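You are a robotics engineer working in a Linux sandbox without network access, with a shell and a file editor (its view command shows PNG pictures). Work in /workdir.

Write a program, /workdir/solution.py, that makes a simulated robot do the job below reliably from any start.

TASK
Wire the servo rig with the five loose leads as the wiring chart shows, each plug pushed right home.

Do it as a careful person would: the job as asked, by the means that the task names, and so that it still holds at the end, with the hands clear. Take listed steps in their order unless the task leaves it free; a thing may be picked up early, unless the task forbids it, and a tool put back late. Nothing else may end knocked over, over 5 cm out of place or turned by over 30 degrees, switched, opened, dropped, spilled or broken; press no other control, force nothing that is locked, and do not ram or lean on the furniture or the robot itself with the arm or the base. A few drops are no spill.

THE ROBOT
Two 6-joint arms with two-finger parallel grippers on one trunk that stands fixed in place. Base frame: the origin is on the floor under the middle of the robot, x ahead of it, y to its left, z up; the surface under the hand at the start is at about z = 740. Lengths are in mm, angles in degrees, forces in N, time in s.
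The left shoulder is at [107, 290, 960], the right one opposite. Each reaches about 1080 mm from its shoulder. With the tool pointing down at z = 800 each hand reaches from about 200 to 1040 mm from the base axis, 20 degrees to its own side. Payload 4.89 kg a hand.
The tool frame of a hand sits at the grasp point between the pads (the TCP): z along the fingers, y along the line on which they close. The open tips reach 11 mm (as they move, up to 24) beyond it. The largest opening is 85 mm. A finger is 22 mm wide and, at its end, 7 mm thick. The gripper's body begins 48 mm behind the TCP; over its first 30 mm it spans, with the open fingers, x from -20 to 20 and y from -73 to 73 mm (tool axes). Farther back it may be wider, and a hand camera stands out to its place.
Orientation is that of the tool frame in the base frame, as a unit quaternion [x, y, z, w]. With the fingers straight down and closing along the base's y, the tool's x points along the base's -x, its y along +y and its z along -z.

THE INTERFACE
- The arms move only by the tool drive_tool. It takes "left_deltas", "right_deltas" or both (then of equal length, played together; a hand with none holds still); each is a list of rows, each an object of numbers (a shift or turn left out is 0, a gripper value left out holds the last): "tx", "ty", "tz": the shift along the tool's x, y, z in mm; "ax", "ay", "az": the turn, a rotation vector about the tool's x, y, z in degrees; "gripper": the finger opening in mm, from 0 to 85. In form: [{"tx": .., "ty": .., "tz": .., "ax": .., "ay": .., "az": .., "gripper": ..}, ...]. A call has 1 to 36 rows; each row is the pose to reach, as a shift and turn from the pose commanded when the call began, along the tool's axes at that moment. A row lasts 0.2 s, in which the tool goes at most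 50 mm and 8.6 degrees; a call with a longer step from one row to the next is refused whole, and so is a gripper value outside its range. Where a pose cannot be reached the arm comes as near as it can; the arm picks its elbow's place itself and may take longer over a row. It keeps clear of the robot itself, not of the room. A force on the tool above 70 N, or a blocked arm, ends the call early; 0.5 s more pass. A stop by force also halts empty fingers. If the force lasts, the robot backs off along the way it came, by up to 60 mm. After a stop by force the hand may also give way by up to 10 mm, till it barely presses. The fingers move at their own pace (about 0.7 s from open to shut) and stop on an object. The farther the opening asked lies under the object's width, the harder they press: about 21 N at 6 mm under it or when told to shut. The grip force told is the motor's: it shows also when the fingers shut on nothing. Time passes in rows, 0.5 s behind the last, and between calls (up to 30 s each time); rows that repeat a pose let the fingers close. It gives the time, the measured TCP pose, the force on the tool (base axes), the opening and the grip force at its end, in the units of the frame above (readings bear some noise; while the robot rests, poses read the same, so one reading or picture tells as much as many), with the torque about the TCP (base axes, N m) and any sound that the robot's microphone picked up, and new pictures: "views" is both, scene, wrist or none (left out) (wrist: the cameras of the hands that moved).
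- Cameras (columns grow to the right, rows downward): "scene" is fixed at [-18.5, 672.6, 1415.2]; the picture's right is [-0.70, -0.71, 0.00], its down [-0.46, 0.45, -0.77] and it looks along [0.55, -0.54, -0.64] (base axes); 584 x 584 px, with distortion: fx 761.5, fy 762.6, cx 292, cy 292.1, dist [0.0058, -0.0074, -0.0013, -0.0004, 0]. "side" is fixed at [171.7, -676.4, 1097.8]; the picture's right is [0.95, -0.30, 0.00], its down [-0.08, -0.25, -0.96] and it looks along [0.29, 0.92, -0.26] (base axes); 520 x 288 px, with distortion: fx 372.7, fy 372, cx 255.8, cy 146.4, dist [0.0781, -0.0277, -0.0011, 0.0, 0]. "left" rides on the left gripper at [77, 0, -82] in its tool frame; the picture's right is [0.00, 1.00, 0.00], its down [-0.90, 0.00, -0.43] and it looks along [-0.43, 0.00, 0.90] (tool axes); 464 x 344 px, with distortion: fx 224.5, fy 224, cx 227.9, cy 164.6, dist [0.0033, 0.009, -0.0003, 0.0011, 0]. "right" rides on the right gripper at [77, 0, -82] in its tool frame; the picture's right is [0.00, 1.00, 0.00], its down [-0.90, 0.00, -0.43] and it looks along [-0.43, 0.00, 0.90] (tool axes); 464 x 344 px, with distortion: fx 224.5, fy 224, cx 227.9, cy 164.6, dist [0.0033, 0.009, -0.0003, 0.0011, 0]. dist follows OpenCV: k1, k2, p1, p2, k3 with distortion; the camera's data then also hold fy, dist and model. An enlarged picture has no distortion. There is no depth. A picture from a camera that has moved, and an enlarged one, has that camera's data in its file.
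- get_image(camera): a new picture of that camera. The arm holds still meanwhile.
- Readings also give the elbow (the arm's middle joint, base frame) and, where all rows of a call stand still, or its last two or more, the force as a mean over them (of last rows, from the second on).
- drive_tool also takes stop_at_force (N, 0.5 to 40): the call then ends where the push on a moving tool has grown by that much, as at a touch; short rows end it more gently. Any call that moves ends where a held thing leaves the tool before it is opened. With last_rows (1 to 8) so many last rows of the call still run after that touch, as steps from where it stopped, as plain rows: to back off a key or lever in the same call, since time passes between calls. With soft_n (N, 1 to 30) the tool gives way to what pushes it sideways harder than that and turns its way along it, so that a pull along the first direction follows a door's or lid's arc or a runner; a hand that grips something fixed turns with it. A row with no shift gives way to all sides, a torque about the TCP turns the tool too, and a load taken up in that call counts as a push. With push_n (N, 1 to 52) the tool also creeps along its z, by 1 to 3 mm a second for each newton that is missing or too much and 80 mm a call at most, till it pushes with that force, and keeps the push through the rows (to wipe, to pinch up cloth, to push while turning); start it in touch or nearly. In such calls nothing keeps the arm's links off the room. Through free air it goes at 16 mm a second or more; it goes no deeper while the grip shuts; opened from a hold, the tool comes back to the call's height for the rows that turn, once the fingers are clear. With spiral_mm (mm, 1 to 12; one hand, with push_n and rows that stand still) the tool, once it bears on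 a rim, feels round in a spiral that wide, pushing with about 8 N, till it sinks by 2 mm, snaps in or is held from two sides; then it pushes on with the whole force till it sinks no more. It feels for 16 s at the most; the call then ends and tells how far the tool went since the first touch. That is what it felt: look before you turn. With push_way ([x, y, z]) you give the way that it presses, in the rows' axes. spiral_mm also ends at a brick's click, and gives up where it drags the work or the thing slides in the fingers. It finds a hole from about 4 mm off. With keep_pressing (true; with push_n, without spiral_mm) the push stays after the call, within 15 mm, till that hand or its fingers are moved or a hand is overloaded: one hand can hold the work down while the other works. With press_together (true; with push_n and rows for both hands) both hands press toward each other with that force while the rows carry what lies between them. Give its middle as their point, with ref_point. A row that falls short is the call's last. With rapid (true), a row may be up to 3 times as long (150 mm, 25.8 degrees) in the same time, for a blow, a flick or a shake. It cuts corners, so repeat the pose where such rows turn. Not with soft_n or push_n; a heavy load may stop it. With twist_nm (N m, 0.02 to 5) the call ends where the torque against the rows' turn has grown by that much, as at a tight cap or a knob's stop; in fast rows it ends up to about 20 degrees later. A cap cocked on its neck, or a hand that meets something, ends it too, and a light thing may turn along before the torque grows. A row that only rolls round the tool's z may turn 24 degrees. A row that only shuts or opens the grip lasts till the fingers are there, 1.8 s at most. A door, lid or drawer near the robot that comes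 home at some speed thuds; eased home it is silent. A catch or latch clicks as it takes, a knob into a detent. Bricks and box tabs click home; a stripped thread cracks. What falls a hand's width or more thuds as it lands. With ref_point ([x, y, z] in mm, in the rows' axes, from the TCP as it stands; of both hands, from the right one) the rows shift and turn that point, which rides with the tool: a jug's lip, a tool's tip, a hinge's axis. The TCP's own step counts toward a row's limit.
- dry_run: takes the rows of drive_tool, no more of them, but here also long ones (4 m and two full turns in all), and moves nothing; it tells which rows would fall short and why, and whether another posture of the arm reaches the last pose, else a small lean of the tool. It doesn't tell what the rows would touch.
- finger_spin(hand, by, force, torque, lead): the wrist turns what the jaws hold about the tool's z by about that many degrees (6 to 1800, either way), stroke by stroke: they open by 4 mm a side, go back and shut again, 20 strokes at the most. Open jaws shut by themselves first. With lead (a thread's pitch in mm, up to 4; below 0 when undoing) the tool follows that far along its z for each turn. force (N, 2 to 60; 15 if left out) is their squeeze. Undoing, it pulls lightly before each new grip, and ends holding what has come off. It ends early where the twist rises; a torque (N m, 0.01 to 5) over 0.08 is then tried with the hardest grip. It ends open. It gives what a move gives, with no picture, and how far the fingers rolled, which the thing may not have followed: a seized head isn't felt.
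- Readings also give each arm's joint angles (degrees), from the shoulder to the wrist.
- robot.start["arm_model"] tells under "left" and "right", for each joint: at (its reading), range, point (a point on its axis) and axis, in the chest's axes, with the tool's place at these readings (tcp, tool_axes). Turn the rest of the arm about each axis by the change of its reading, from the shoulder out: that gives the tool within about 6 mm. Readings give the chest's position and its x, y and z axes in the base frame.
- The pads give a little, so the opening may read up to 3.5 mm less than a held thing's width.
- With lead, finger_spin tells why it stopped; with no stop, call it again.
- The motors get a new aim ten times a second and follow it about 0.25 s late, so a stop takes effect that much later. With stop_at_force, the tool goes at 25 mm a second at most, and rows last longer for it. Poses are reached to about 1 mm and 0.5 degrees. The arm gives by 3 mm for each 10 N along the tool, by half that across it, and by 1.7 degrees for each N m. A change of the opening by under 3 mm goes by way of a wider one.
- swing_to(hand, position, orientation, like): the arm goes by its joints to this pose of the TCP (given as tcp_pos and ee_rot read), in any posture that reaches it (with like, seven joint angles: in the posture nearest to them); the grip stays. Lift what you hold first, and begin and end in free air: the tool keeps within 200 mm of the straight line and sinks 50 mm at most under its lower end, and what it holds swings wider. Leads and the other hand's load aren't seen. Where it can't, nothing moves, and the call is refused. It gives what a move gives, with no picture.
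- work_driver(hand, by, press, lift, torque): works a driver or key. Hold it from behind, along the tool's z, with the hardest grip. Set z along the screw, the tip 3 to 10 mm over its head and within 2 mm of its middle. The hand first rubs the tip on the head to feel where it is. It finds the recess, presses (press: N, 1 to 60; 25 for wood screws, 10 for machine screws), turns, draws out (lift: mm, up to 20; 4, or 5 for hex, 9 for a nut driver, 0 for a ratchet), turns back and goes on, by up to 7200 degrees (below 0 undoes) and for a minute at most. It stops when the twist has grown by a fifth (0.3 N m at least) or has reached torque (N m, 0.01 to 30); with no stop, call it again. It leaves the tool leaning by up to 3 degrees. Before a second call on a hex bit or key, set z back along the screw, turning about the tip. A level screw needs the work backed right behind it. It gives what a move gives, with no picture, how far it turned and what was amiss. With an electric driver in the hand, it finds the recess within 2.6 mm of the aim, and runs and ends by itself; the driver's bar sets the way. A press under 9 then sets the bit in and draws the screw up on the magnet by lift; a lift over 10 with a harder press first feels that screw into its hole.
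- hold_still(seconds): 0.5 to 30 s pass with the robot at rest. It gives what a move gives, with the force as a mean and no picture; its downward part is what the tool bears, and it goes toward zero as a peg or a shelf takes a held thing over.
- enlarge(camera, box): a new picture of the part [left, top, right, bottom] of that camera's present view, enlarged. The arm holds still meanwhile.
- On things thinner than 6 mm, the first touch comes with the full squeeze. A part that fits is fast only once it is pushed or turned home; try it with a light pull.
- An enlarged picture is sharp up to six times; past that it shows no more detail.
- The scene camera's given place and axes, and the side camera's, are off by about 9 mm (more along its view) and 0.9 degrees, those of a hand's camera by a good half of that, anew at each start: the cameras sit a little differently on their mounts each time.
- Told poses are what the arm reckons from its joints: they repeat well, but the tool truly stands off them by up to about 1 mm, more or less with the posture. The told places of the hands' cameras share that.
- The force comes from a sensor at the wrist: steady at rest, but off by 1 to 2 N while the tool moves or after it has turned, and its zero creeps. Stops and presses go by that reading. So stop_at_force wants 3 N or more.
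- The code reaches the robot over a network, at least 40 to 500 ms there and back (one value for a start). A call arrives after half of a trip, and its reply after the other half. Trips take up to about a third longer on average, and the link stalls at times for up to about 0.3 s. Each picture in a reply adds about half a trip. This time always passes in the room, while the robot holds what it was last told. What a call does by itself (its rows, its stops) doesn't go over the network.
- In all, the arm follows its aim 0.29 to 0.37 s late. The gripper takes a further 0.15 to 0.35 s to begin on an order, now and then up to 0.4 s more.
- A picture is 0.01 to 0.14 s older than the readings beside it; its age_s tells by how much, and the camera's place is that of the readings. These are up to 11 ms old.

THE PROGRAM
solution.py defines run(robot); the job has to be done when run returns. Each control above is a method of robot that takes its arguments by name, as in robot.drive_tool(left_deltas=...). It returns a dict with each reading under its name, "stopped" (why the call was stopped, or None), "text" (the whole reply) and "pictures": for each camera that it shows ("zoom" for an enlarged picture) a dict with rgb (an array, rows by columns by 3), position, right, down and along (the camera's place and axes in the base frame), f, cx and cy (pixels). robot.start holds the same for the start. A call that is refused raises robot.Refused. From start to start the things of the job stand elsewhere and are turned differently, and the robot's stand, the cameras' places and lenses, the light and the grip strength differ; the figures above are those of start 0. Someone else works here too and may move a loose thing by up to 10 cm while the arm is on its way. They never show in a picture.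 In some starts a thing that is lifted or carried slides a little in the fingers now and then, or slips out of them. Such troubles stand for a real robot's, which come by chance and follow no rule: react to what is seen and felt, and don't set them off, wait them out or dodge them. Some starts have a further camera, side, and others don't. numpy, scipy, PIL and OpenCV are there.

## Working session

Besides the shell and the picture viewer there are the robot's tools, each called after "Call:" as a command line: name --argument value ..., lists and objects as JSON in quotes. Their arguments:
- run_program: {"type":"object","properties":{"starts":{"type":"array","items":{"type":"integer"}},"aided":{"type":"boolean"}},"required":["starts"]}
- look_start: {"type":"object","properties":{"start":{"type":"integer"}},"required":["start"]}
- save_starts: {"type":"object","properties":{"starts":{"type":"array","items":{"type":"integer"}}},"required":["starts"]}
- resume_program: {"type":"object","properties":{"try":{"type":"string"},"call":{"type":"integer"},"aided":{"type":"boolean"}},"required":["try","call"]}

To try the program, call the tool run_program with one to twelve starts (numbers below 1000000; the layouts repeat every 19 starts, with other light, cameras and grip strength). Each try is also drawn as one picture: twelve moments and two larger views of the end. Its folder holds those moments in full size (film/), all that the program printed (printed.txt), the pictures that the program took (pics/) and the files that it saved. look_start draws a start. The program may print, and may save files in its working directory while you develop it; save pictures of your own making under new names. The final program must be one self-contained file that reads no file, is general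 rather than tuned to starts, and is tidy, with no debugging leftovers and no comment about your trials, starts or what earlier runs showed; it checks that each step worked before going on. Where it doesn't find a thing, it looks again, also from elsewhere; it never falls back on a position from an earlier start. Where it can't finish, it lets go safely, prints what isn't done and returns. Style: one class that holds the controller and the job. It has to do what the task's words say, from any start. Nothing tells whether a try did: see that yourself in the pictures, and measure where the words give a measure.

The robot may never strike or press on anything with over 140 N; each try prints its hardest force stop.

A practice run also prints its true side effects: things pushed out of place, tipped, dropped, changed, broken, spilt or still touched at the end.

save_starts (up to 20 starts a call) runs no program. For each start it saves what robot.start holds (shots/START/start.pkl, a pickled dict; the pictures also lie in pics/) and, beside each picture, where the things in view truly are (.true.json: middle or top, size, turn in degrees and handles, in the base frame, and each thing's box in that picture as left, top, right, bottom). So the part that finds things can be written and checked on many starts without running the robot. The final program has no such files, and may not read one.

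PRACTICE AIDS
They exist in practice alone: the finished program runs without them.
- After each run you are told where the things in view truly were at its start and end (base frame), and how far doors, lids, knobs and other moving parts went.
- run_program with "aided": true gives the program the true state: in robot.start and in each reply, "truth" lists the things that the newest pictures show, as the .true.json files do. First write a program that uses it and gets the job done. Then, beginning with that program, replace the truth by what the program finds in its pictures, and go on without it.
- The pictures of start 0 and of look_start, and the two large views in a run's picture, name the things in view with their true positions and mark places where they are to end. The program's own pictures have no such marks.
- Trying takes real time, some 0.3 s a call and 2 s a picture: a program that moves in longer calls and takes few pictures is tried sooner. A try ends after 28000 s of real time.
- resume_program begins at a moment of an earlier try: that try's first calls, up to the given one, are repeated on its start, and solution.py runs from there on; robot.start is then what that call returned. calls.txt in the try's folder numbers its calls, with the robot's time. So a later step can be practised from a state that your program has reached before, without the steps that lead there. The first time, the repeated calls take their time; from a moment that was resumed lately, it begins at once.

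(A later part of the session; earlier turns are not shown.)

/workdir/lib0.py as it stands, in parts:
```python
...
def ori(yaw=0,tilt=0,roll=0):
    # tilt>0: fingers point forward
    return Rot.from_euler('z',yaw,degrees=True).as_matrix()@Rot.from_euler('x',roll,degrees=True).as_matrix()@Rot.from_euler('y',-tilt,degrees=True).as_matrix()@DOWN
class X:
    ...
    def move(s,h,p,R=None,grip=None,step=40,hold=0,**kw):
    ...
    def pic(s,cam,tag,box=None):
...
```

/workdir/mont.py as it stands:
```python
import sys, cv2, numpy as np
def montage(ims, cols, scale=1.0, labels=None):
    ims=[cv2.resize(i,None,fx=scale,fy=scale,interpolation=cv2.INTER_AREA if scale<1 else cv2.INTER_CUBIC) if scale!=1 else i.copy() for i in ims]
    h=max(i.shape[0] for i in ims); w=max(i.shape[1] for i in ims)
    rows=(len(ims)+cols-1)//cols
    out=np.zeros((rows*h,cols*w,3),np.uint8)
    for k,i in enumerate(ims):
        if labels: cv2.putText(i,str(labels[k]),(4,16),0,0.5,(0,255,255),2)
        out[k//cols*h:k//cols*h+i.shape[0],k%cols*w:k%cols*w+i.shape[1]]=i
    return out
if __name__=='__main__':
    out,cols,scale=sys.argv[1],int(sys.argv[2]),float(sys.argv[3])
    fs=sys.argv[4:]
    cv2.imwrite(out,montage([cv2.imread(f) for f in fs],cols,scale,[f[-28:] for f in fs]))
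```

```bash
cd /workdir; ls runs/002_start0 runs/002_start0/*/; head -c 2500 runs/002_start0/printed.txt; cat runs/002_start0/calls.txt | cut -c1-200 | head -5; cd runs/002_start0; python3 ../../mont.py ../../v/a.png 4 1 $(find . -name '[ab][0-9].png' | sort)
```

```text
runs/002_start0:
a0.pkl
a0.png
a1.pkl
a1.png
a2.pkl
a2.png
a3.pkl
a3.png
a4.pkl
a4.png
b1.pkl
b1.png
b2.pkl
b2.png
b3.pkl
b3.png
b4.pkl
b4.png
b5.pkl
b5.png
b6.pkl
b6.png
b7.pkl
b7.png
calls.txt
film
film.png
pics
printed.txt
solution.py

runs/002_start0/film/:
00_0s.png
01_0s.png
02_5s.png
03_5s.png
04_12s.png
05_12s.png
06_19s.png
07_19s.png
08_26s.png
09_26s.png
10_26s.png
11_26s.png

runs/002_start0/pics/:
000_left.json
000_left.png
000_right.json
000_right.png
000_scene.json
000_scene.png
000_side.json
000_side.png
002_right.json
002_right.png
004_right.json
004_right.png
005_zoom.json
005_zoom.png
008_right.json
008_right.png
009_zoom.json
009_zoom.png
015_left.json
015_left.png
016_zoom.json
016_zoom.png
019_left.json
019_left.png
020_zoom.json
020_zoom.png
022_left.json
022_left.png
023_zoom.json
023_zoom.png
026_left.json
026_left.png
clock: 2.0
left_tcp_pos: [493.5, 434.4, 1070.2]
left_ee_rot: [0.0, 1.0, 0.0, 0.0]
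left_contact_force: [-0.1, 0.6, 0.3]
left_ft_torque: [-0.08, -0.01, 0.0]
left_width: 85.1
left_grip_force: 0.1
left_joint angles: [-19.9, -10.0, 0.0, 109.8, 99.7, 90.0, -19.9]
left_elbow: [-7.1, 388.0, 1379.0]
right_tcp_pos: [479.1, -99.8, 899.7]
right_ee_rot: [-0.001, 0.966, -0.001, 0.258]
right_contact_force: [-0.5, 1.1, 0.9]
right_ft_torque: [-0.15, -0.04, -0.07]
right_width: 85.1
right_grip_force: 0.0
right_joint angles: [29.2, 12.0, 0.0, 130.4, 169.1, 104.1, 25.7]
right_elbow: [134.1, -371.1, 1375.9]
right joints allow a turn about the tool's z of: [150.0, -200.0]
chest position: [-0.0, -0.2, 960.0]
chest axes: [[1.0, -0.0001, 0.0], [0.0001, 1.0, 0.0], [0.0, 0.0, 1.0]]
a0 (344, 464, 3) {'position': array([ 372.2, -100. ,  933. ]), 'right': array([-0.0018,  1.    , -0.0035]), 'down': array([0.5696, 0.0038, 0.8219]), 'along': array([ 8.219e-01, -6.000e-04, -5.696e-01]), 'f': 224.5, 'cx': 227.9, 'cy': 164.6, 'fy': 224.0, 'dist': array([ 0.0033,  0.009 , -0.0003,  0.0011,  0.    ]), 'model': 'radial', 'age_s': 0.033}
clock: 4.2
left_tcp_pos: [493.4, 434.7, 1070.3]
left_ee_rot: [0.0, 1.0, 0.0, 0.0]
left_contact_force: [-0.5, 0.2, 0.1]
left_ft_torque: [-0.02, -0.07, 0.01]
left_width: 85.1
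left_grip_force: 0.0
left_joint angles: [-19.9, -10.0, 0.0, 109.8, 99.8, 90.0, -19.9]
left_elbow: [-7.1, 388.0, 1379.0]
right_tcp_pos: [510.3, -140.0, 821.2]
right_ee_rot: [0.0, 0.94, 0.002, 0.341]
right_contact_force: [-1.0, 1.5, 1.2]
right_ft_torque: [-0.17, -0.05, -0.13]
right_width: 85.1
right_grip_force: 0.1
right_joint angles: [24.1, 30.2, 0.0, 136.5, 204.0, 105.0, 19.1]
right_elbow: [252.1, -326.1, 1327.0]
right joints allow a turn about the tool's z of: [150.0, -190.0]
chest position: [-0.0, -0.1, 960.0]
chest axes: [[1.0, 0.0, 0.0], [0.0, 1.0, -0.0001], [0.0, 0.0001, 1.0]]
a1 (344, 464, 3) {'position': array([ 399.1, -140.3,  834.6]), 'right': array([-2.e-04,  1.e+00,  2.e-03]), 'down': array([ 0.4161, -0.0017,  0.9093]), 'along': array([ 0.9093,  0.001 , -0.4161]), 'f': 224.5, 'cx': 227.9, 'cy': 164.6, 'fy': 224.0, 'dist': array([ 0.0033,  0.009 , -0.0003,  0.0011,  0.    ]), 'model': 'radial', 'age_s': 0.023}
a2 (348, 464, 3) {'position': array([ 399. , -140.2,  834.6]), 'right': array([-1.0e-04,  1.0e+00,  1.9e-03]), 'down': array([ 0.4163, -0.0016,  0.9092]), 'along': array([ 9.092e-01,  9.000e-04, -4.163e-01]), 'f': 649.4, 'cx': 226.1, 'cy': 216.1, 'age_s': 0.044}
2.89 times; it1 2.0 s drive_tool
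2 2.4 s get_image
3 4.2 s drive_tool
4 4.6 s get_image
5 5.2 s enlarge
```

View /workdir/v/a.png

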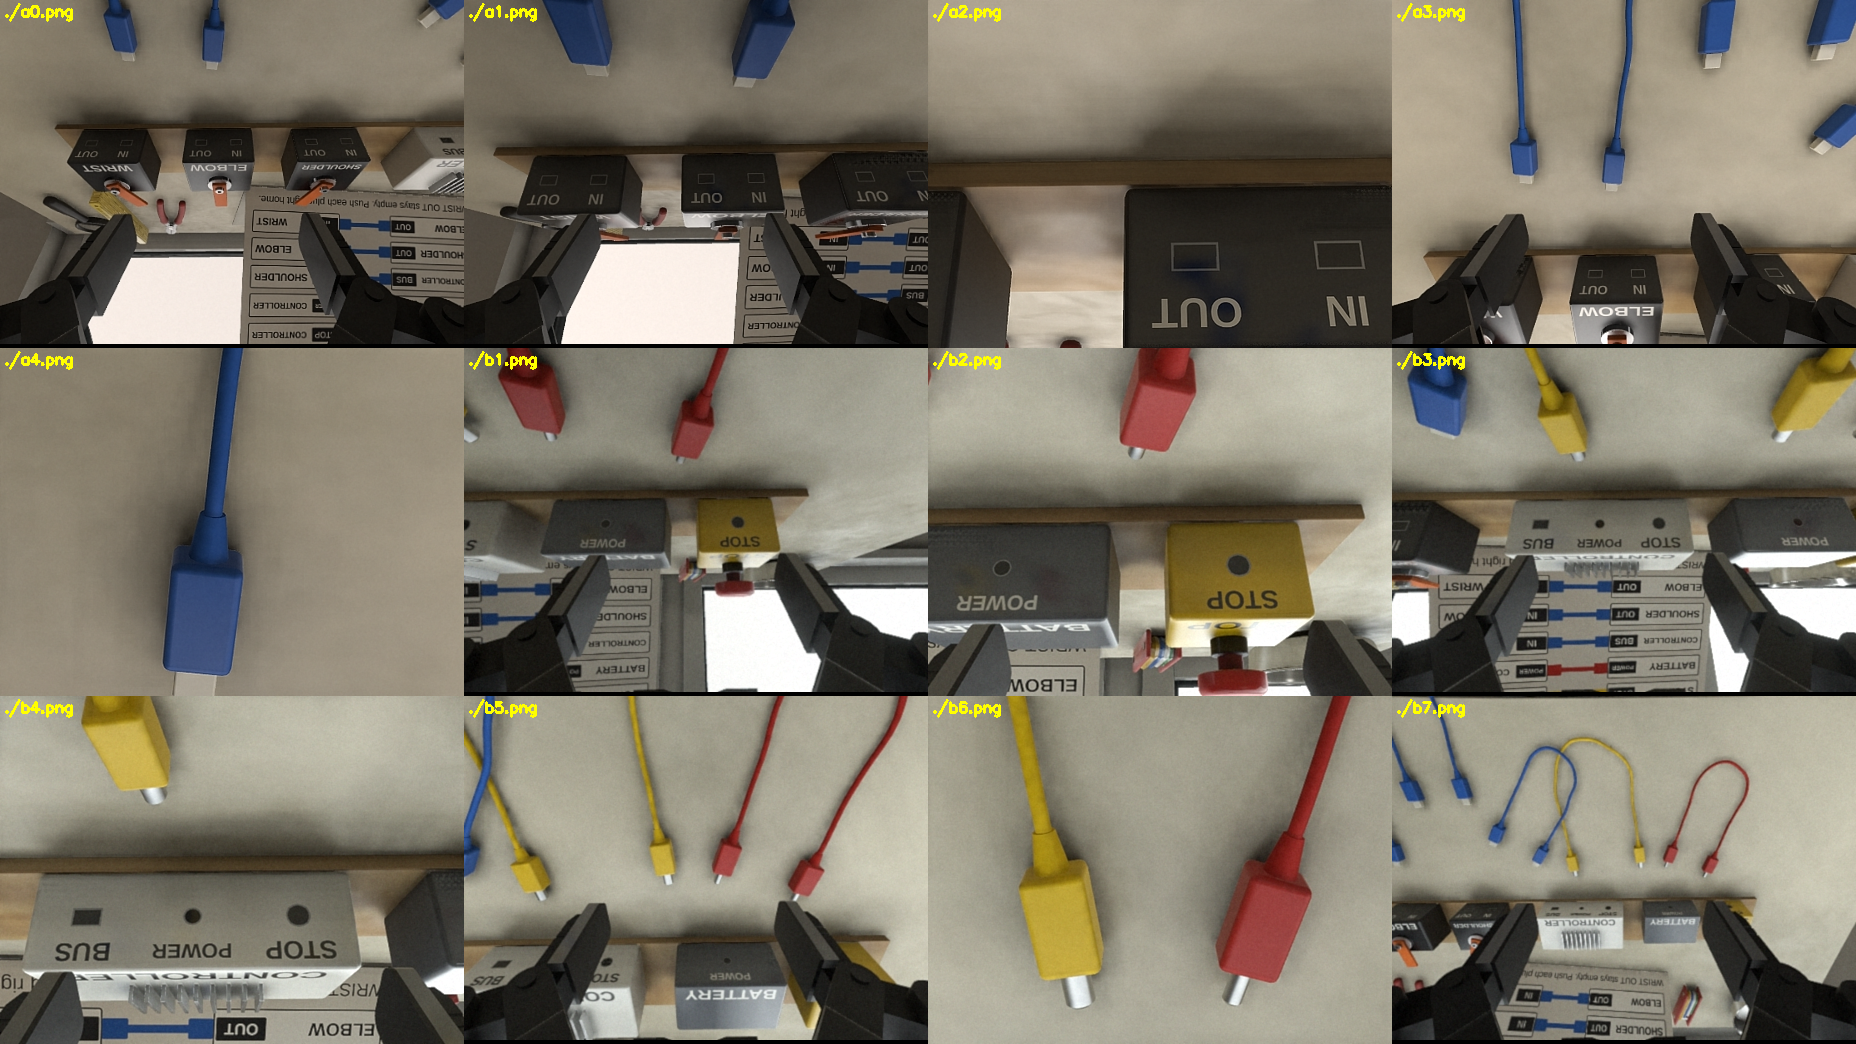

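```bash
cd /workdir; cat lib0.py > solution.py; cat >> solution.py <<'E'
def view(x,h,tag,target,yaw,tilt,dist,roll=0,spin=0,zoom=None):
    R=ori(yaw,tilt,roll)@Rot.from_euler('z',spin,degrees=True).as_matrix()
    al=R@np.array([-0.43,0,0.903]); 
    p=np.array(target)-dist*al-R@np.array([77,0,-82.])
    x.move(h,p,R,hold=2)
    print(tag,p.round())
    x.pic(h,tag,zoom)
def run(robot):
    x=X(robot)
    t=time.time()
    Z=[116,60,348,234]
    x.move('left',[450,450,1000],ori(0,0))
    k=0
    x.move('right',[450,-100,950],ori(0,0))
    for ty,yaw,tilt,dist,spin in [(0,0,25,210,0),(-100,0,25,210,0),(-190,0,25,210,0),(-100,30,20,240,0),(-100,-30,20,240,0),(-100,0,0,220,0),(-100,0,20,260,40),(-100,0,20,260,-40),(-100,0,30,330,0),(0,0,35,210,0),(100,0,30,230,0),(180,0,30,230,0)]:
        view(x,'right',f'r{k:02d}',[570,ty,770],yaw,tilt,dist,spin=spin,zoom=Z);k+=1
    x.move('right',[450,-300,1000],ori(0,0))
    k=0
    x.move('left',[450,400,950],ori(0,0))
    for ty,yaw,tilt,dist,spin in [(430,0,25,220,0),(330,0,25,210,0),(180,0,25,210,0),(260,30,20,240,0),(260,-30,20,240,0),(260,0,0,220,0),(260,0,20,260,40),(260,0,20,260,-40),(260,0,30,330,0),(380,0,30,240,0),(100,0,30,230,0),(0,0,30,230,0)]:
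        view(x,'left',f'l{k:02d}',[570,ty,770],yaw,tilt,dist,spin=spin,zoom=Z);k+=1
    print('real',time.time()-t)
E
```

```text
(no output)
```

Call:
run_program --starts '[0]'

```text
start 0: the program ran to its end; ended at 82 s after 52 calls; force stops 0; side effects: none; picture: runs/003_start0/film.png
truly, at the start (base frame, mm): yellow lead middle [371.0, 213.0, 743.0]; yellow plug middle [470.0, 282.0, 747.0], turned -82.0 degrees; yellow plug middle [485.0, 173.0, 747.0], turned -83.0 degrees; red lead middle [391.0, 393.0, 743.0]; red plug middle [491.0, 400.0, 747.0], turned -106.0 degrees; red plug middle [471.0, 332.0, 747.0], turned -106.0 degrees; blue lead middle [373.0, 142.0, 745.0]; blue plug middle [469.0, 123.0, 747.0], turned -124.0 degrees; blue plug middle [433.0, 62.0, 747.0], turned -121.0 degrees; blue lead middle [275.0, -11.0, 743.0]; blue plug middle [366.0, 29.0, 747.0], turned -87.0 degrees; blue plug middle [370.0, -41.0, 747.0], turned -87.0 degrees; blue lead middle [366.0, -130.0, 743.0]; blue plug middle [463.0, -106.0, 747.0], turned -97.0 degrees; blue plug middle [455.0, -176.0, 747.0], turned -97.0 degrees; rig stop button middle [598.0, 435.0, 813.0], slid to -0.0 (shut 0.0, open 5.0)
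truly, at the end (base frame, mm): yellow lead middle [371.0, 213.0, 743.0]; yellow plug middle [470.0, 282.0, 747.0], turned -82.0 degrees; yellow plug middle [485.0, 173.0, 747.0], turned -83.0 degrees; red lead middle [391.0, 393.0, 743.0]; red plug middle [491.0, 400.0, 747.0], turned -106.0 degrees; red plug middle [471.0, 332.0, 747.0], turned -106.0 degrees; blue lead middle [373.0, 142.0, 745.0]; blue plug middle [469.0, 123.0, 747.0], turned -124.0 degrees; blue plug middle [433.0, 62.0, 747.0], turned -121.0 degrees; blue lead middle [275.0, -11.0, 743.0]; blue plug middle [366.0, 29.0, 747.0], turned -87.0 degrees; blue plug middle [370.0, -41.0, 747.0], turned -87.0 degrees; blue lead middle [366.0, -130.0, 743.0]; blue plug middle [463.0, -106.0, 747.0], turned -97.0 degrees; blue plug middle [455.0, -176.0, 747.0], turned -97.0 degrees; wiring chart middle [822.0, 133.0, 873.0], turned -97.0 degrees
truly, parts that move: rig stop button slides from 0 (shut) to 5 (open) mm: -0 at the start, -0 to -0 on the way, -0 at the end
224.2, 'cy': 208.9, 'age_s': 0.029}
l03 [509. 225. 888.]
l03 (348, 464, 3) {'position': array([421. , 175.9, 937.6]), 'right': array([-0.5001,  0.8659, -0.0053]), 'down': array([0.6022, 0.3522, 0.7164]), 'along': array([ 0.6222,  0.3551, -0.6977]), 'f': 448.4, 'cx': 224.2, 'cy': 208.9, 'age_s': 0.043}
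l04 [509. 295. 888.]
l04 (348, 464, 3) {'position': array([421.9, 345.4, 937. ]), 'right': array([ 0.4955,  0.8686, -0.0028]), 'down': array([ 0.6097, -0.3454,  0.7134]), 'along': array([ 0.6186, -0.3553, -0.7008]), 'f': 448.4, 'cx': 224.2, 'cy': 208.9, 'age_s': 0.05}
l05 [552. 260. 887.]
l05 (348, 464, 3) {'position': array([475.1, 261.1, 968.3]), 'right': array([0.0084, 0.9999, 0.0039]), 'down': array([ 0.9056, -0.0093,  0.4239]), 'along': array([ 0.4239, -0.    , -0.9056]), 'f': 448.4, 'cx': 224.2, 'cy': 208.9, 'age_s': 0.023}
l06 [493. 282. 904.]
l06 (348, 464, 3) {'position': array([408.9, 331.1, 959.3]), 'right': array([0.6007, 0.7703, 0.2139]), 'down': array([ 0.5042, -0.5727,  0.6465]), 'along': array([ 0.6205, -0.2805, -0.7324]), 'f': 448.4, 'cx': 224.2, 'cy': 208.9, 'age_s': 0.052}
l07 [493. 238. 904.]
l07 (348, 464, 3) {'position': array([409.1, 189.6, 960.2]), 'right': array([-0.6027,  0.7666, -0.2216]), 'down': array([0.5022, 0.5803, 0.6412]), 'along': array([ 0.6201,  0.2751, -0.7347]), 'f': 448.4, 'cx': 224.2, 'cy': 208.9, 'age_s': 0.051}
l08 [406. 260. 925.]
l08 (348, 464, 3) {'position': array([298.4, 260. , 956.9]), 'right': array([-0.0029,  1.    , -0.002 ]), 'down': array([0.5692, 0.0033, 0.8222]), 'along': array([ 0.8222,  0.0012, -0.5692]), 'f': 448.4, 'cx': 224.2, 'cy': 208.9, 'age_s': 0.05}
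l09 [480. 380. 874.]
l09 (348, 464, 3) {'position': array([371.6, 380.1, 905.3]), 'right': array([-5.0e-04,  1.0e+00,  1.1e-03]), 'down': array([ 5.677e-01, -7.000e-04,  8.232e-01]), 'along': array([ 0.8232,  0.0011, -0.5677]), 'f': 448.4, 'cx': 224.2, 'cy': 208.9, 'age_s': 0.037}
l10 [488. 100. 868.]
l10 (348, 464, 3) {'position': array([380. , 100.2, 900. ]), 'right': array([-0.0018,  1.    , -0.0035]), 'down': array([0.5622, 0.004 , 0.827 ]), 'along': array([ 8.270e-01, -5.000e-04, -5.622e-01]), 'f': 448.4, 'cx': 224.2, 'cy': 208.9, 'age_s': 0.031}
l11 [488.   0. 868.]
l11 (348, 464, 3) {'position': array([3.801e+02, 6.000e-01, 8.993e+02]), 'right': array([ 1.e-04,  1.e+00, -2.e-03]), 'down': array([0.569 , 0.0016, 0.8224]), 'along': array([ 0.8224, -0.0013, -0.569 ]), 'f': 448.4, 'cx': 224.2, 'cy': 208.9, 'age_s': 0.039}
real 127.93895125389099
```

```bash
cd /workdir; ls runs; d=$(ls -d runs/*|tail -1); cd $d; python3 ../../mont.py ../../v/a.png 6 0.7 r??.png l??.png; grep -a '^[rl][0-9][0-9] \[' printed.txt | tr '\n' ' '
```

```text
002_start0
003_start0
r00 [512.   0. 862.] r01 [ 512. -100.  862.] r02 [ 512. -190.  862.] r03 [ 509. -135.  888.] r04 [509. -65. 888.] r05 [ 552. -100.  887.] r06 [493. -78. 904.] r07 [ 493. -122.  904.] r08 [ 406. -100.  925.] r09 [497.   0. 851.] r10 [488. 100. 868.] r11 [488. 180. 868.] l00 [505. 430. 868.] l01 [512. 330. 862.] l02 [512. 180. 862.] l03 [509. 225. 888.] l04 [509. 295. 888.] l05 [552. 260. 887.] l06 [493. 282. 904.] l07 [493. 238. 904.] l08 [406. 260. 925.] l09 [480. 380. 874.] l10 [488. 100. 868.] l11 [488.   0. 868.] 
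```

View /workdir/v/a.png

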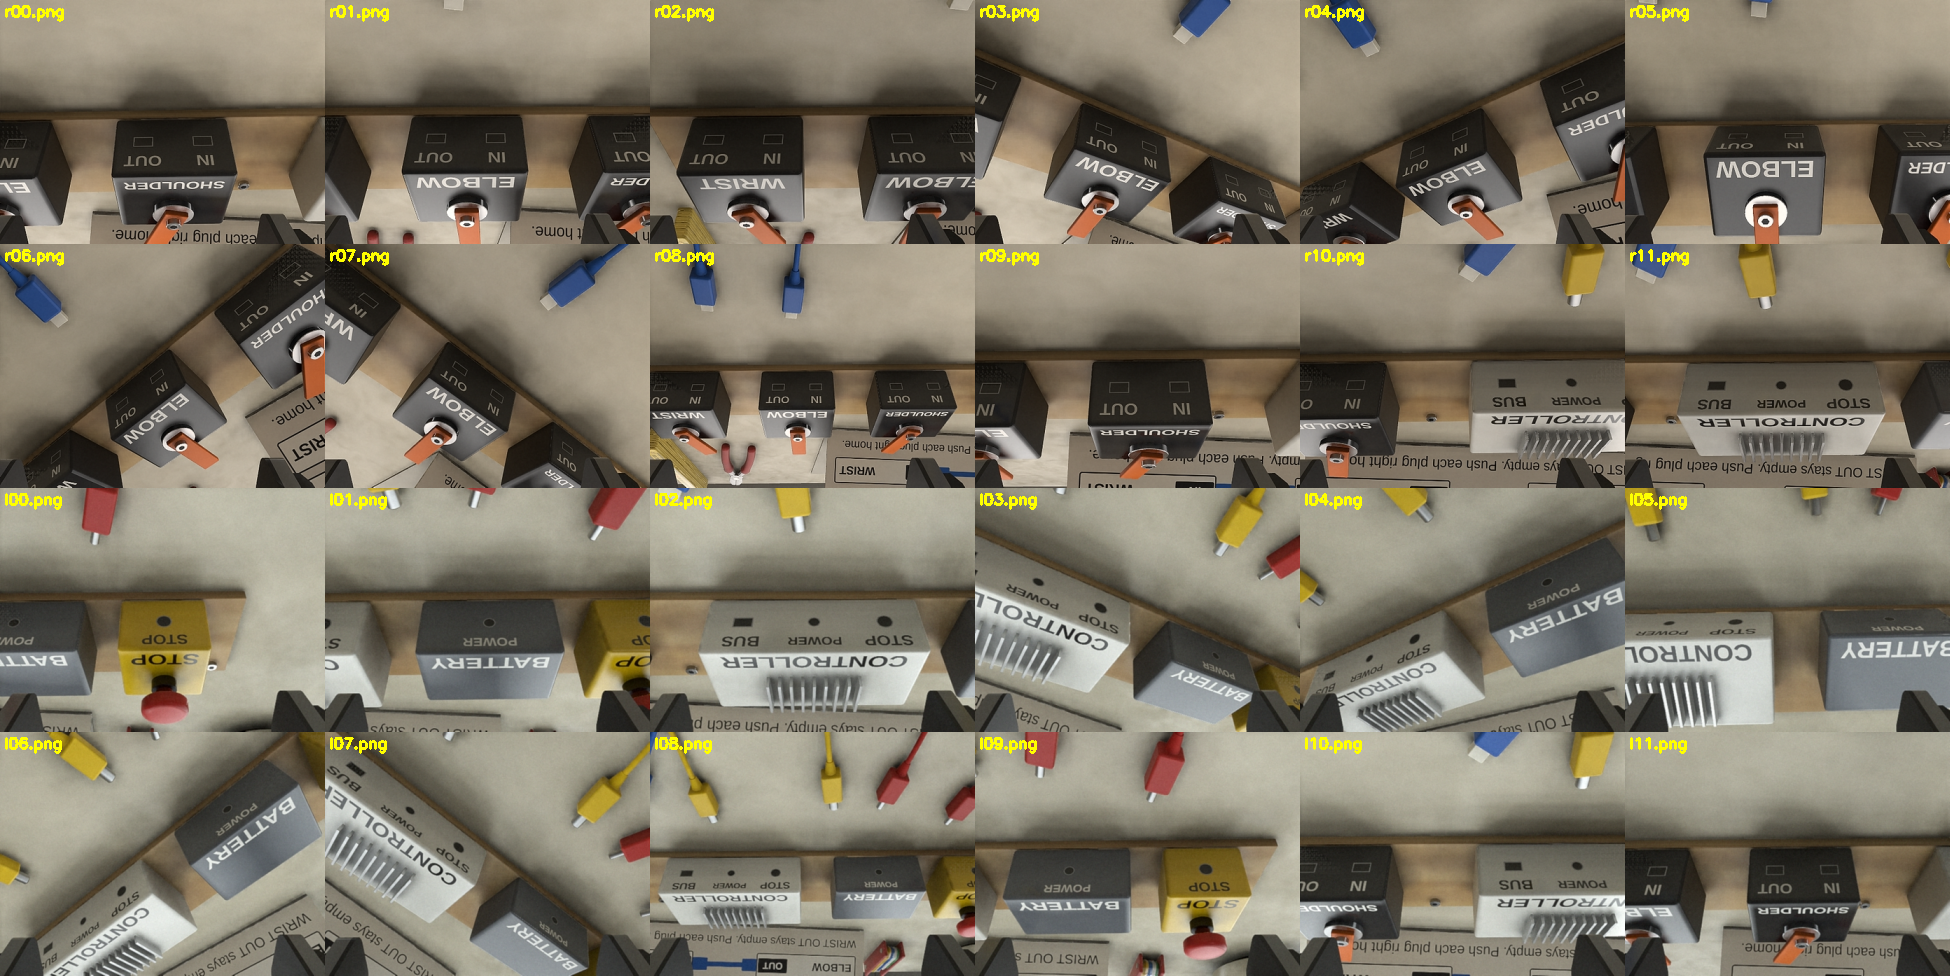

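```bash
cd /workdir; cat > geo.py <<'E'
import numpy as np, cv2, pickle, glob
from scipy.spatial.transform import Rotation as Rot
from mont import montage
class Cam:
    def __init__(s,p,hand=None,reply=None):
        s.rgb=p['rgb']; s.pos=np.array(p['position'],float)
        M=np.array([p['right'],p['down'],p['along']],float).T
        u,_,vt=np.linalg.svd(M); s.R=u@vt
        s.f=p['f']; s.fy=p.get('fy',p['f']); s.cx=p['cx']; s.cy=p['cy']; s.dist=p.get('dist')
        s.corr=np.zeros(6)
    def frame(s,corr=None):
        c=s.corr if corr is None else corr
        return s.pos+s.R@c[:3], s.R@Rot.from_rotvec(c[3:6]).as_matrix()
    def proj(s,P,corr=None):
        pos,R=s.frame(corr)
        q=(np.asarray(P,float)-pos)@R
        x=q[...,0]/q[...,2]; y=q[...,1]/q[...,2]
        if s.dist is not None:
            k1,k2,p1,p2,k3=s.dist; r=x*x+y*y; g=1+k1*r+k2*r*r+k3*r**3
            x,y=x*g+2*p1*x*y+p2*(r+2*x*x), y*g+p1*(r+2*y*y)+2*p2*x*y
        return np.stack([s.f*x+s.cx,s.fy*y+s.cy],-1)
    def rect(s,o,u,v,us,vs,corr=None):
        P=np.asarray(o,float)+us[None,:,None]*np.asarray(u,float)+vs[:,None,None]*np.asarray(v,float)
        m=s.proj(P,corr).astype(np.float32)
        return cv2.remap(s.rgb,m[...,0],m[...,1],cv2.INTER_CUBIC)
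def load(f):
    r=pickle.load(open(f,'rb')); return Cam(list(r['pictures'].values())[0]),r
E
python3 - <<'E'
from geo import *
for h,(y0,y1) in (('r',(260,-260)),('l',(490,-30))):
    ims=[]
    for f in sorted(glob.glob(f'runs/003_start0/{h}??.pkl')):
        c,r=load(f)
        ims.append(c.rect([570,0,0],[0,1,0],[0,0,1],np.arange(y0,y1,-0.3),np.arange(795,745,-0.3))[...,::-1])
    cv2.imwrite(f'v/{h}.png',montage(ims[:10],1))
E
```

```text
(no output)
```

View /workdir/v/r.png

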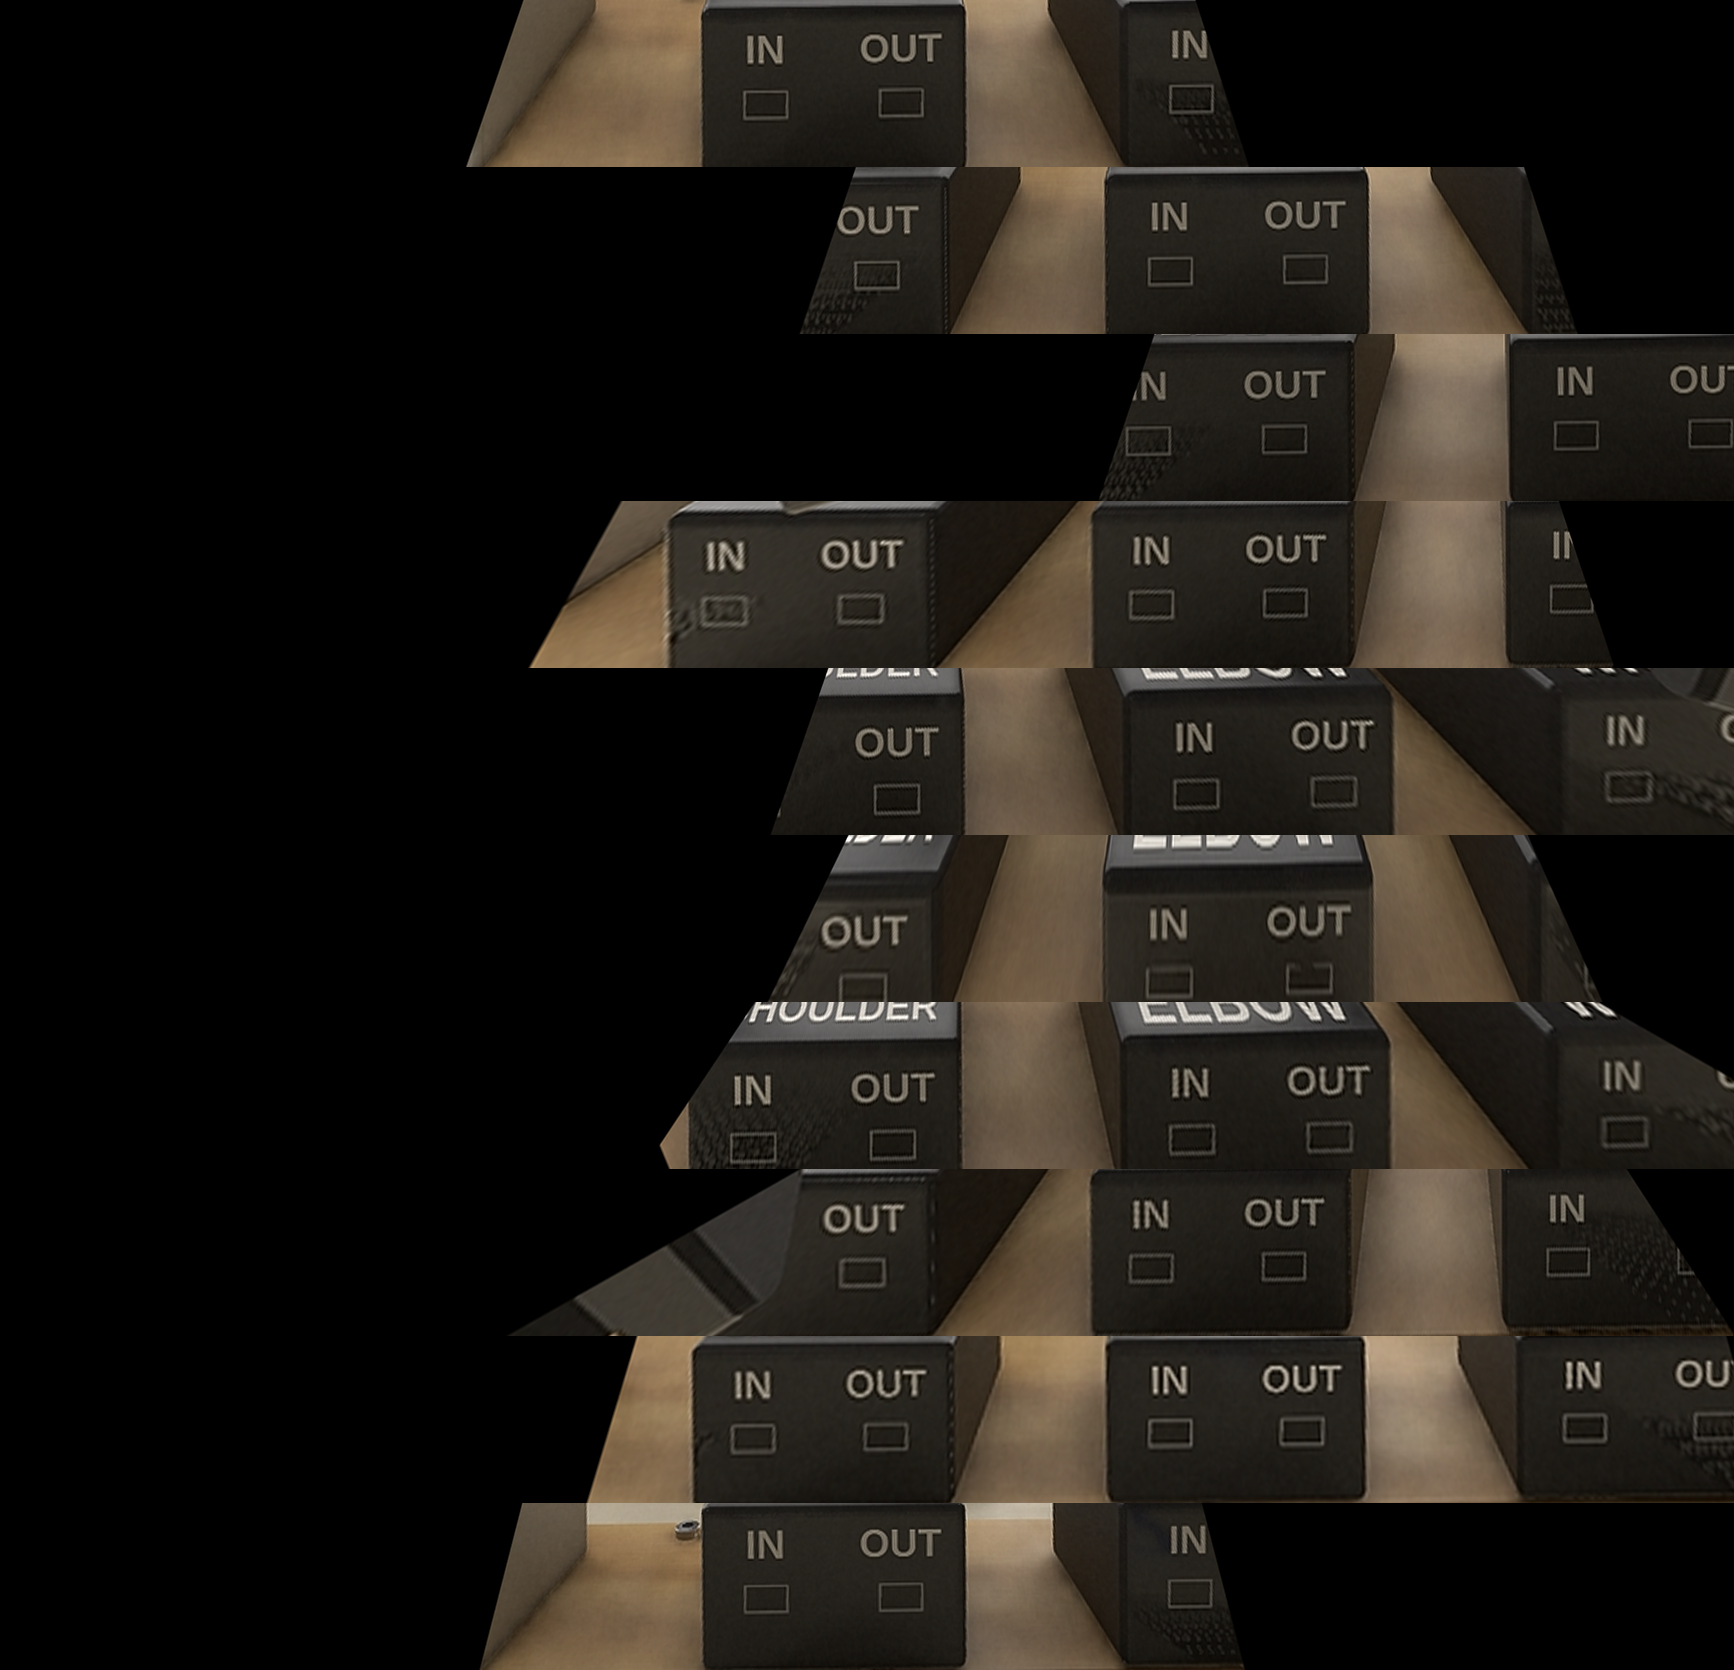

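```bash
cd /workdir; cat > ba0.py <<'E'
from geo import *
from scipy.optimize import least_squares
S=0.2
def tmpl(kind):
    ss=4; s=S/ss
    hw,hh=(10,7.6) if kind in('rim','rdark') else (7.6,7.6)
    n,m=int(round(hw/S)),int(round(hh/S))
    y,x=np.mgrid[-(m+.5)*ss+.5:(m+.5)*ss,-(n+.5)*ss+.5:(n+.5)*ss]*s
    if kind=='rim':
        d=np.maximum(abs(x)-6.5,abs(y)-4.2); t=(abs(d)<0.3)*1.
    elif kind=='rdark':
        d=np.maximum(abs(x)-6.2,abs(y)-3.9); t=-1.*(d<0)
    else:
        t=-1.*(np.hypot(x,y)<kind)
    t=cv2.resize(t.astype(np.float32),(2*n+1,2*m+1),interpolation=cv2.INTER_AREA)
    return cv2.GaussianBlur(t,(0,0),1.5)
def find(c,P,kind,rng):
    T=tmpl(kind)
    us=np.arange(-(T.shape[1]//2)-int(rng/S),T.shape[1]//2+int(rng/S)+1)*S
    vs=np.arange(-(T.shape[0]//2)-int(rng/S),T.shape[0]//2+int(rng/S)+1)*S
    px=c.proj(P)
    if not(15<px[0]<c.rgb.shape[1]-15 and 15<px[1]<c.rgb.shape[0]-15): return None
    g=c.rect(P,[0,1,0],[0,0,1],us,vs).astype(np.float32).mean(2)
    r=cv2.matchTemplate(g,T,cv2.TM_CCOEFF_NORMED)
    j,i=np.unravel_index(r.argmax(),r.shape)
    if not(0<j<r.shape[0]-1 and 0<i<r.shape[1]-1): return None
    di=0.5*(r[j,i-1]-r[j,i+1])/(r[j,i-1]-2*r[j,i]+r[j,i+1]); dj=0.5*(r[j-1,i]-r[j+1,i])/(r[j-1,i]-2*r[j,i]+r[j+1,i])
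    Q=np.array(P)+[0,(i+di-int(rng/S))*S,(j+dj-int(rng/S))*S]
    return c.proj(Q),r.max(),Q
if __name__=='__main__':
  ys=[435,340,230,190,150,30,-10,-90,-130,-210,-250]
  kinds=[4.3,3,4.3,3,'rdark']+['rim']*6
  for h in 'rl':
    cams=[load(f)[0] for f in sorted(glob.glob(f'runs/003_start0/{h}??.pkl'))]
    pts=np.array([[560,y,770.] for y in ys]); corr=np.zeros(6)
    for it in range(3):
        obs=[]
        for a,c in enumerate(cams):
            c.corr=corr
            for k in range(11):
                o=find(c,pts[k],kinds[k],[10,3,2][it])
                if o and o[1]>0.6: obs.append((a,k,o[0],o[1]))
        def res(v):
            P=v[6:].reshape(-1,3)
            return np.r_[np.concatenate([cams[a].proj(P[k],v[:6])-px for a,k,px,_ in obs]),v[:3]/10,v[3:6]/0.03,(P-pts).ravel()/100]
        sol=least_squares(res,np.r_[corr,pts.ravel()],loss='soft_l1',f_scale=0.5,x_scale=np.r_[1,1,1,.005,.005,.005,np.ones(33)])
        corr=sol.x[:6]; pts=sol.x[6:].reshape(-1,3)
    r=sol.fun[:2*len(obs)].reshape(-1,2)
    print(h,len(obs),'rms',r.std(),corr[:3].round(2),np.degrees(corr[3:]).round(2))
    for k in range(11):
        n=[o[3] for o in obs if o[1]==k]
        if n: print(k,len(n),pts[k].round(2),np.round(np.mean(n),2))
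    print([np.round(r[[o[0]==a for o in obs]].mean(0),2).tolist() for a in range(12)])
    pickle.dump(corr,open(f'corr0{h}.pkl','wb'))
E
python3 ba0.py
```

```text
r 2 rms 4.8191181261359e-06 [ 0. -0. -0.] [ 0.  0. -0.]
2 1 [561.68 225.29 770.68] 0.91
6 1 [562.19  -7.1  766.49] 0.74
[[nan, nan], [nan, nan], [nan, nan], [nan, nan], [nan, nan], [0.0, -0.0], [nan, nan], [nan, nan], [nan, nan], [nan, nan], [nan, nan], [0.0, -0.0]]
l 27 rms 0.13936740174324322 [-1.34  1.85  1.82] [0.28 0.56 0.66]
0 2 [558.87 435.26 769.5 ] 0.98
1 9 [559.08 335.31 769.25] 0.83
2 7 [558.91 230.2  769.47] 0.96
3 8 [558.88 185.23 769.46] 0.94
7 1 [560.39 -86.49 768.24] 0.6
[[-0.07, -0.1], [0.34, 0.24], [-0.08, -0.24], [0.11, -0.21], [-0.06, 0.17], [-0.1, 0.06], [0.03, -0.07], [-0.12, 0.17], [0.11, -0.06], [0.04, 0.02], [0.09, 0.21], [-0.0, -0.0]]/workdir/ba0.py:53: RuntimeWarning: Mean of empty slice.
  print([np.round(r[[o[0]==a for o in obs]].mean(0),2).tolist() for a in range(12)])
numpy/_core/_methods.py:136: RuntimeWarning: invalid value encountered in divide
  ret = um.true_divide(
```

```bash
cd /workdir; sed -i 's/abs(x)-6.5,abs(y)-4.2/abs(x)-6.1,abs(y)-3.85/; s/abs(x)-6.2,abs(y)-3.9/abs(x)-5.9,abs(y)-3.65/; s/ys=\[435,340,230,190,150/ys=[435,335,230,185,140/; s/\[560,y,770.\]/[559,y,769.5]/; s/o\[1\]>0.6/o[1]>0.5/' ba0.py; python3 ba0.py 2>&1 | grep -v Warn; python3 - <<'E'
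from geo import *
ims=[]
for h,n,y in (('r',9,30),('r',1,-130),('r',11,140),('r',11,185),('r',11,230),('l',0,435),('l',1,335),('l',2,230),('l',2,185),('l',2,140)):
    c,r=load(f'runs/003_start0/{h}{n:02d}.pkl'); c.corr=pickle.load(open(f'corr0{h}.pkl','rb'))
    ims.append(c.rect([559,y,769.5],[0,-1,0],[0,0,-1],np.arange(-15,15,0.1),np.arange(-26,15,0.1))[...,::-1])
cv2.imwrite('v/a.png',montage(ims,5))
E
```

```text
r 44 rms 0.12097159357807281 [ 5.55 -1.98  0.97] [ 0.12 -0.03  0.56]
2 1 [559.28 230.23 769.97] 0.93
3 2 [559.33 185.04 769.97] 0.9
4 2 [559.38 139.88 769.95] 0.99
5 6 [558.83  33.87 770.5 ] 0.83
6 9 [558.91  -4.14 770.55] 0.85
7 10 [558.94 -86.09 770.61] 0.83
8 8 [ 558.92 -124.09  770.68] 0.85
9 5 [ 558.93 -205.85  770.79] 0.84
10 1 [ 560.86 -244.49  769.16] 0.9
[[-0.08, -0.18], [0.0, 0.22], [-0.14, -0.09], [0.21, 0.16], [0.03, -0.11], [0.07, 0.14], [0.04, -0.03], [0.02, -0.14], [-0.06, 0.05], [-0.1, 0.03], [0.02, 0.02], [0.0, -0.01]]
l 36 rms 0.13053825583133732 [-1.38  1.81  1.79] [0.28 0.57 0.65]
0 2 [558.84 435.24 769.49] 0.98
1 9 [559.06 335.3  769.25] 0.83
2 7 [558.9  230.18 769.44] 0.96
3 8 [558.88 185.21 769.44] 0.94
4 6 [558.88 140.23 769.35] 0.98
5 2 [558.87  34.17 769.33] 0.92
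6 1 [558.98  -3.85 769.34] 0.89
7 1 [560.03 -86.29 768.48] 0.93
[[-0.07, -0.1], [0.37, 0.24], [-0.06, -0.24], [0.13, -0.22], [-0.04, 0.15], [-0.09, 0.06], [-0.0, -0.04], [-0.12, 0.13], [0.1, -0.06], [0.05, 0.02], [0.04, 0.11], [0.0, 0.0]]
```

View /workdir/v/a.png

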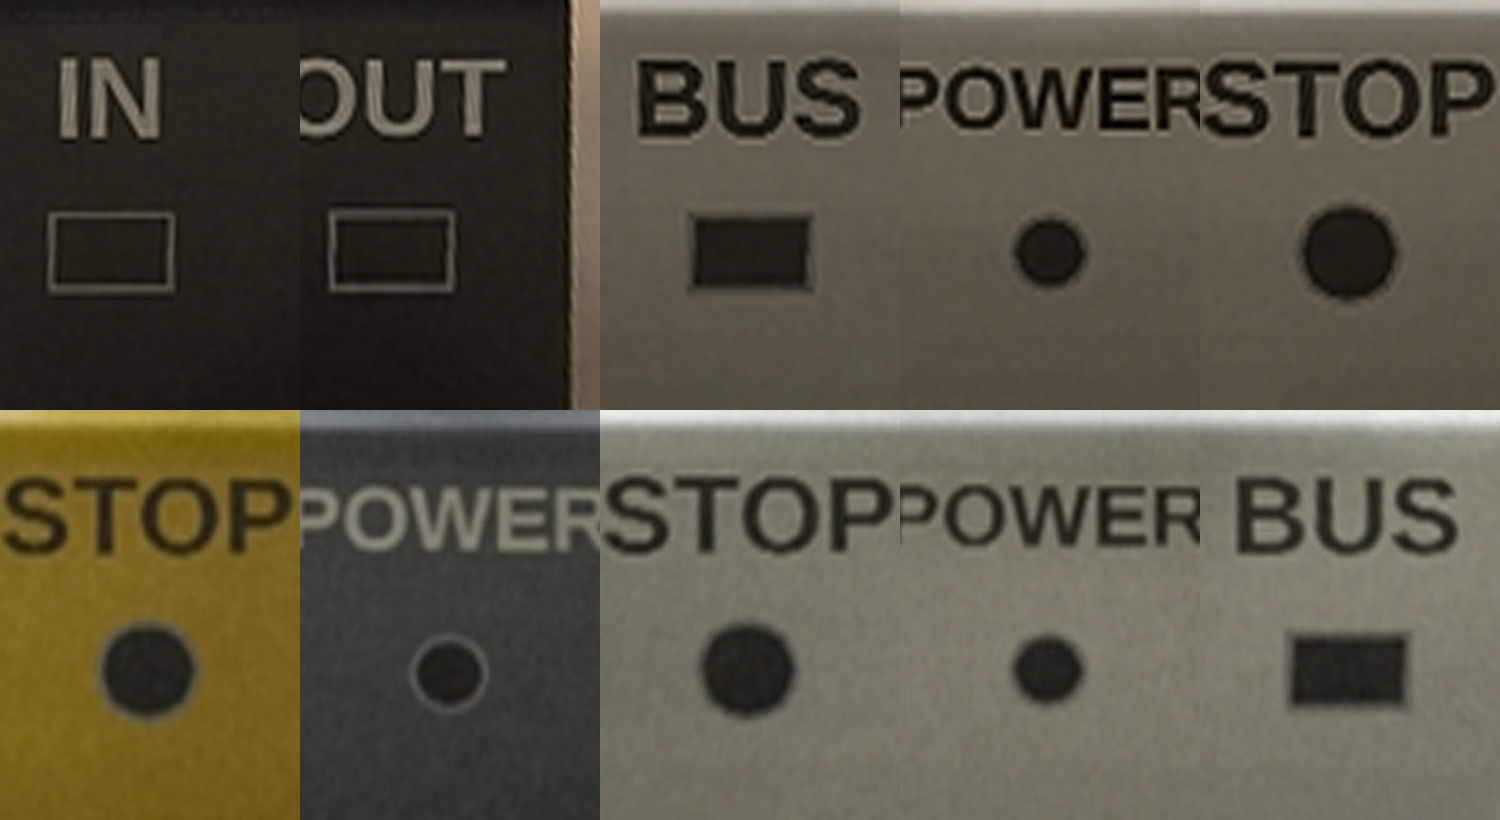

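```bash
cd /workdir; python3 - <<'E'
from geo import *
ims=[]
for f,h,P,yaw in (('002_start0/a4','r',(463,-106),-7),('002_start0/a3','r',(463,-106),-7),('002_start0/b6','l',(470,282),8),('002_start0/b6','l',(471,332),-16)):
  for z in (754,747):
    c,r=load(f'runs/{f}.pkl'); c.corr=pickle.load(open(f'corr0{h}.pkl','rb'))
    a=np.radians(yaw); u=np.array([np.cos(a),np.sin(a),0]); v=np.array([np.sin(a),-np.cos(a),0])
    im=c.rect([*P,z],u,v,np.arange(-40,40,0.1),np.arange(-15,15,0.1))[...,::-1].copy()
    for k in range(0,800,50): cv2.line(im,(k,0),(k,20 if k%100==0 else 10),(0,0,0)); cv2.putText(im,str(k//10-40),(k,34),0,0.4,(0,0,0))
    for k in range(0,300,50): cv2.line(im,(0,k),(20,k),(0,0,0))
    ims.append(im)
cv2.imwrite('v/a.png',montage(ims,2))
ims=[]
for z in (748,796):
  for h in ('left','right'):
    s=pickle.load(open('shots/0/start.pkl','rb')); c=Cam(s['pictures'][h]); c.corr=pickle.load(open(f'corr0{h[0]}.pkl','rb'))
    im=c.rect([0,0,z],[0,-1,0],[-1,0,0],np.arange(-520,320,0.5),np.arange(-680,-530,0.5))[...,::-1].copy()
    for k in range(0,1680,100): cv2.line(im,(k,0),(k,20),(0,255,0)); cv2.putText(im,str(520-k//2),(k,34),0,0.4,(0,255,0))
    for k in range(0,300,40): cv2.line(im,(0,k),(20,k),(0,255,0)); cv2.putText(im,str(680-k//2),(22,k),0,0.4,(0,255,0))
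    ims.append(im)
cv2.imwrite('v/b.png',montage(ims,1))
E
```

```text
(no output)
```

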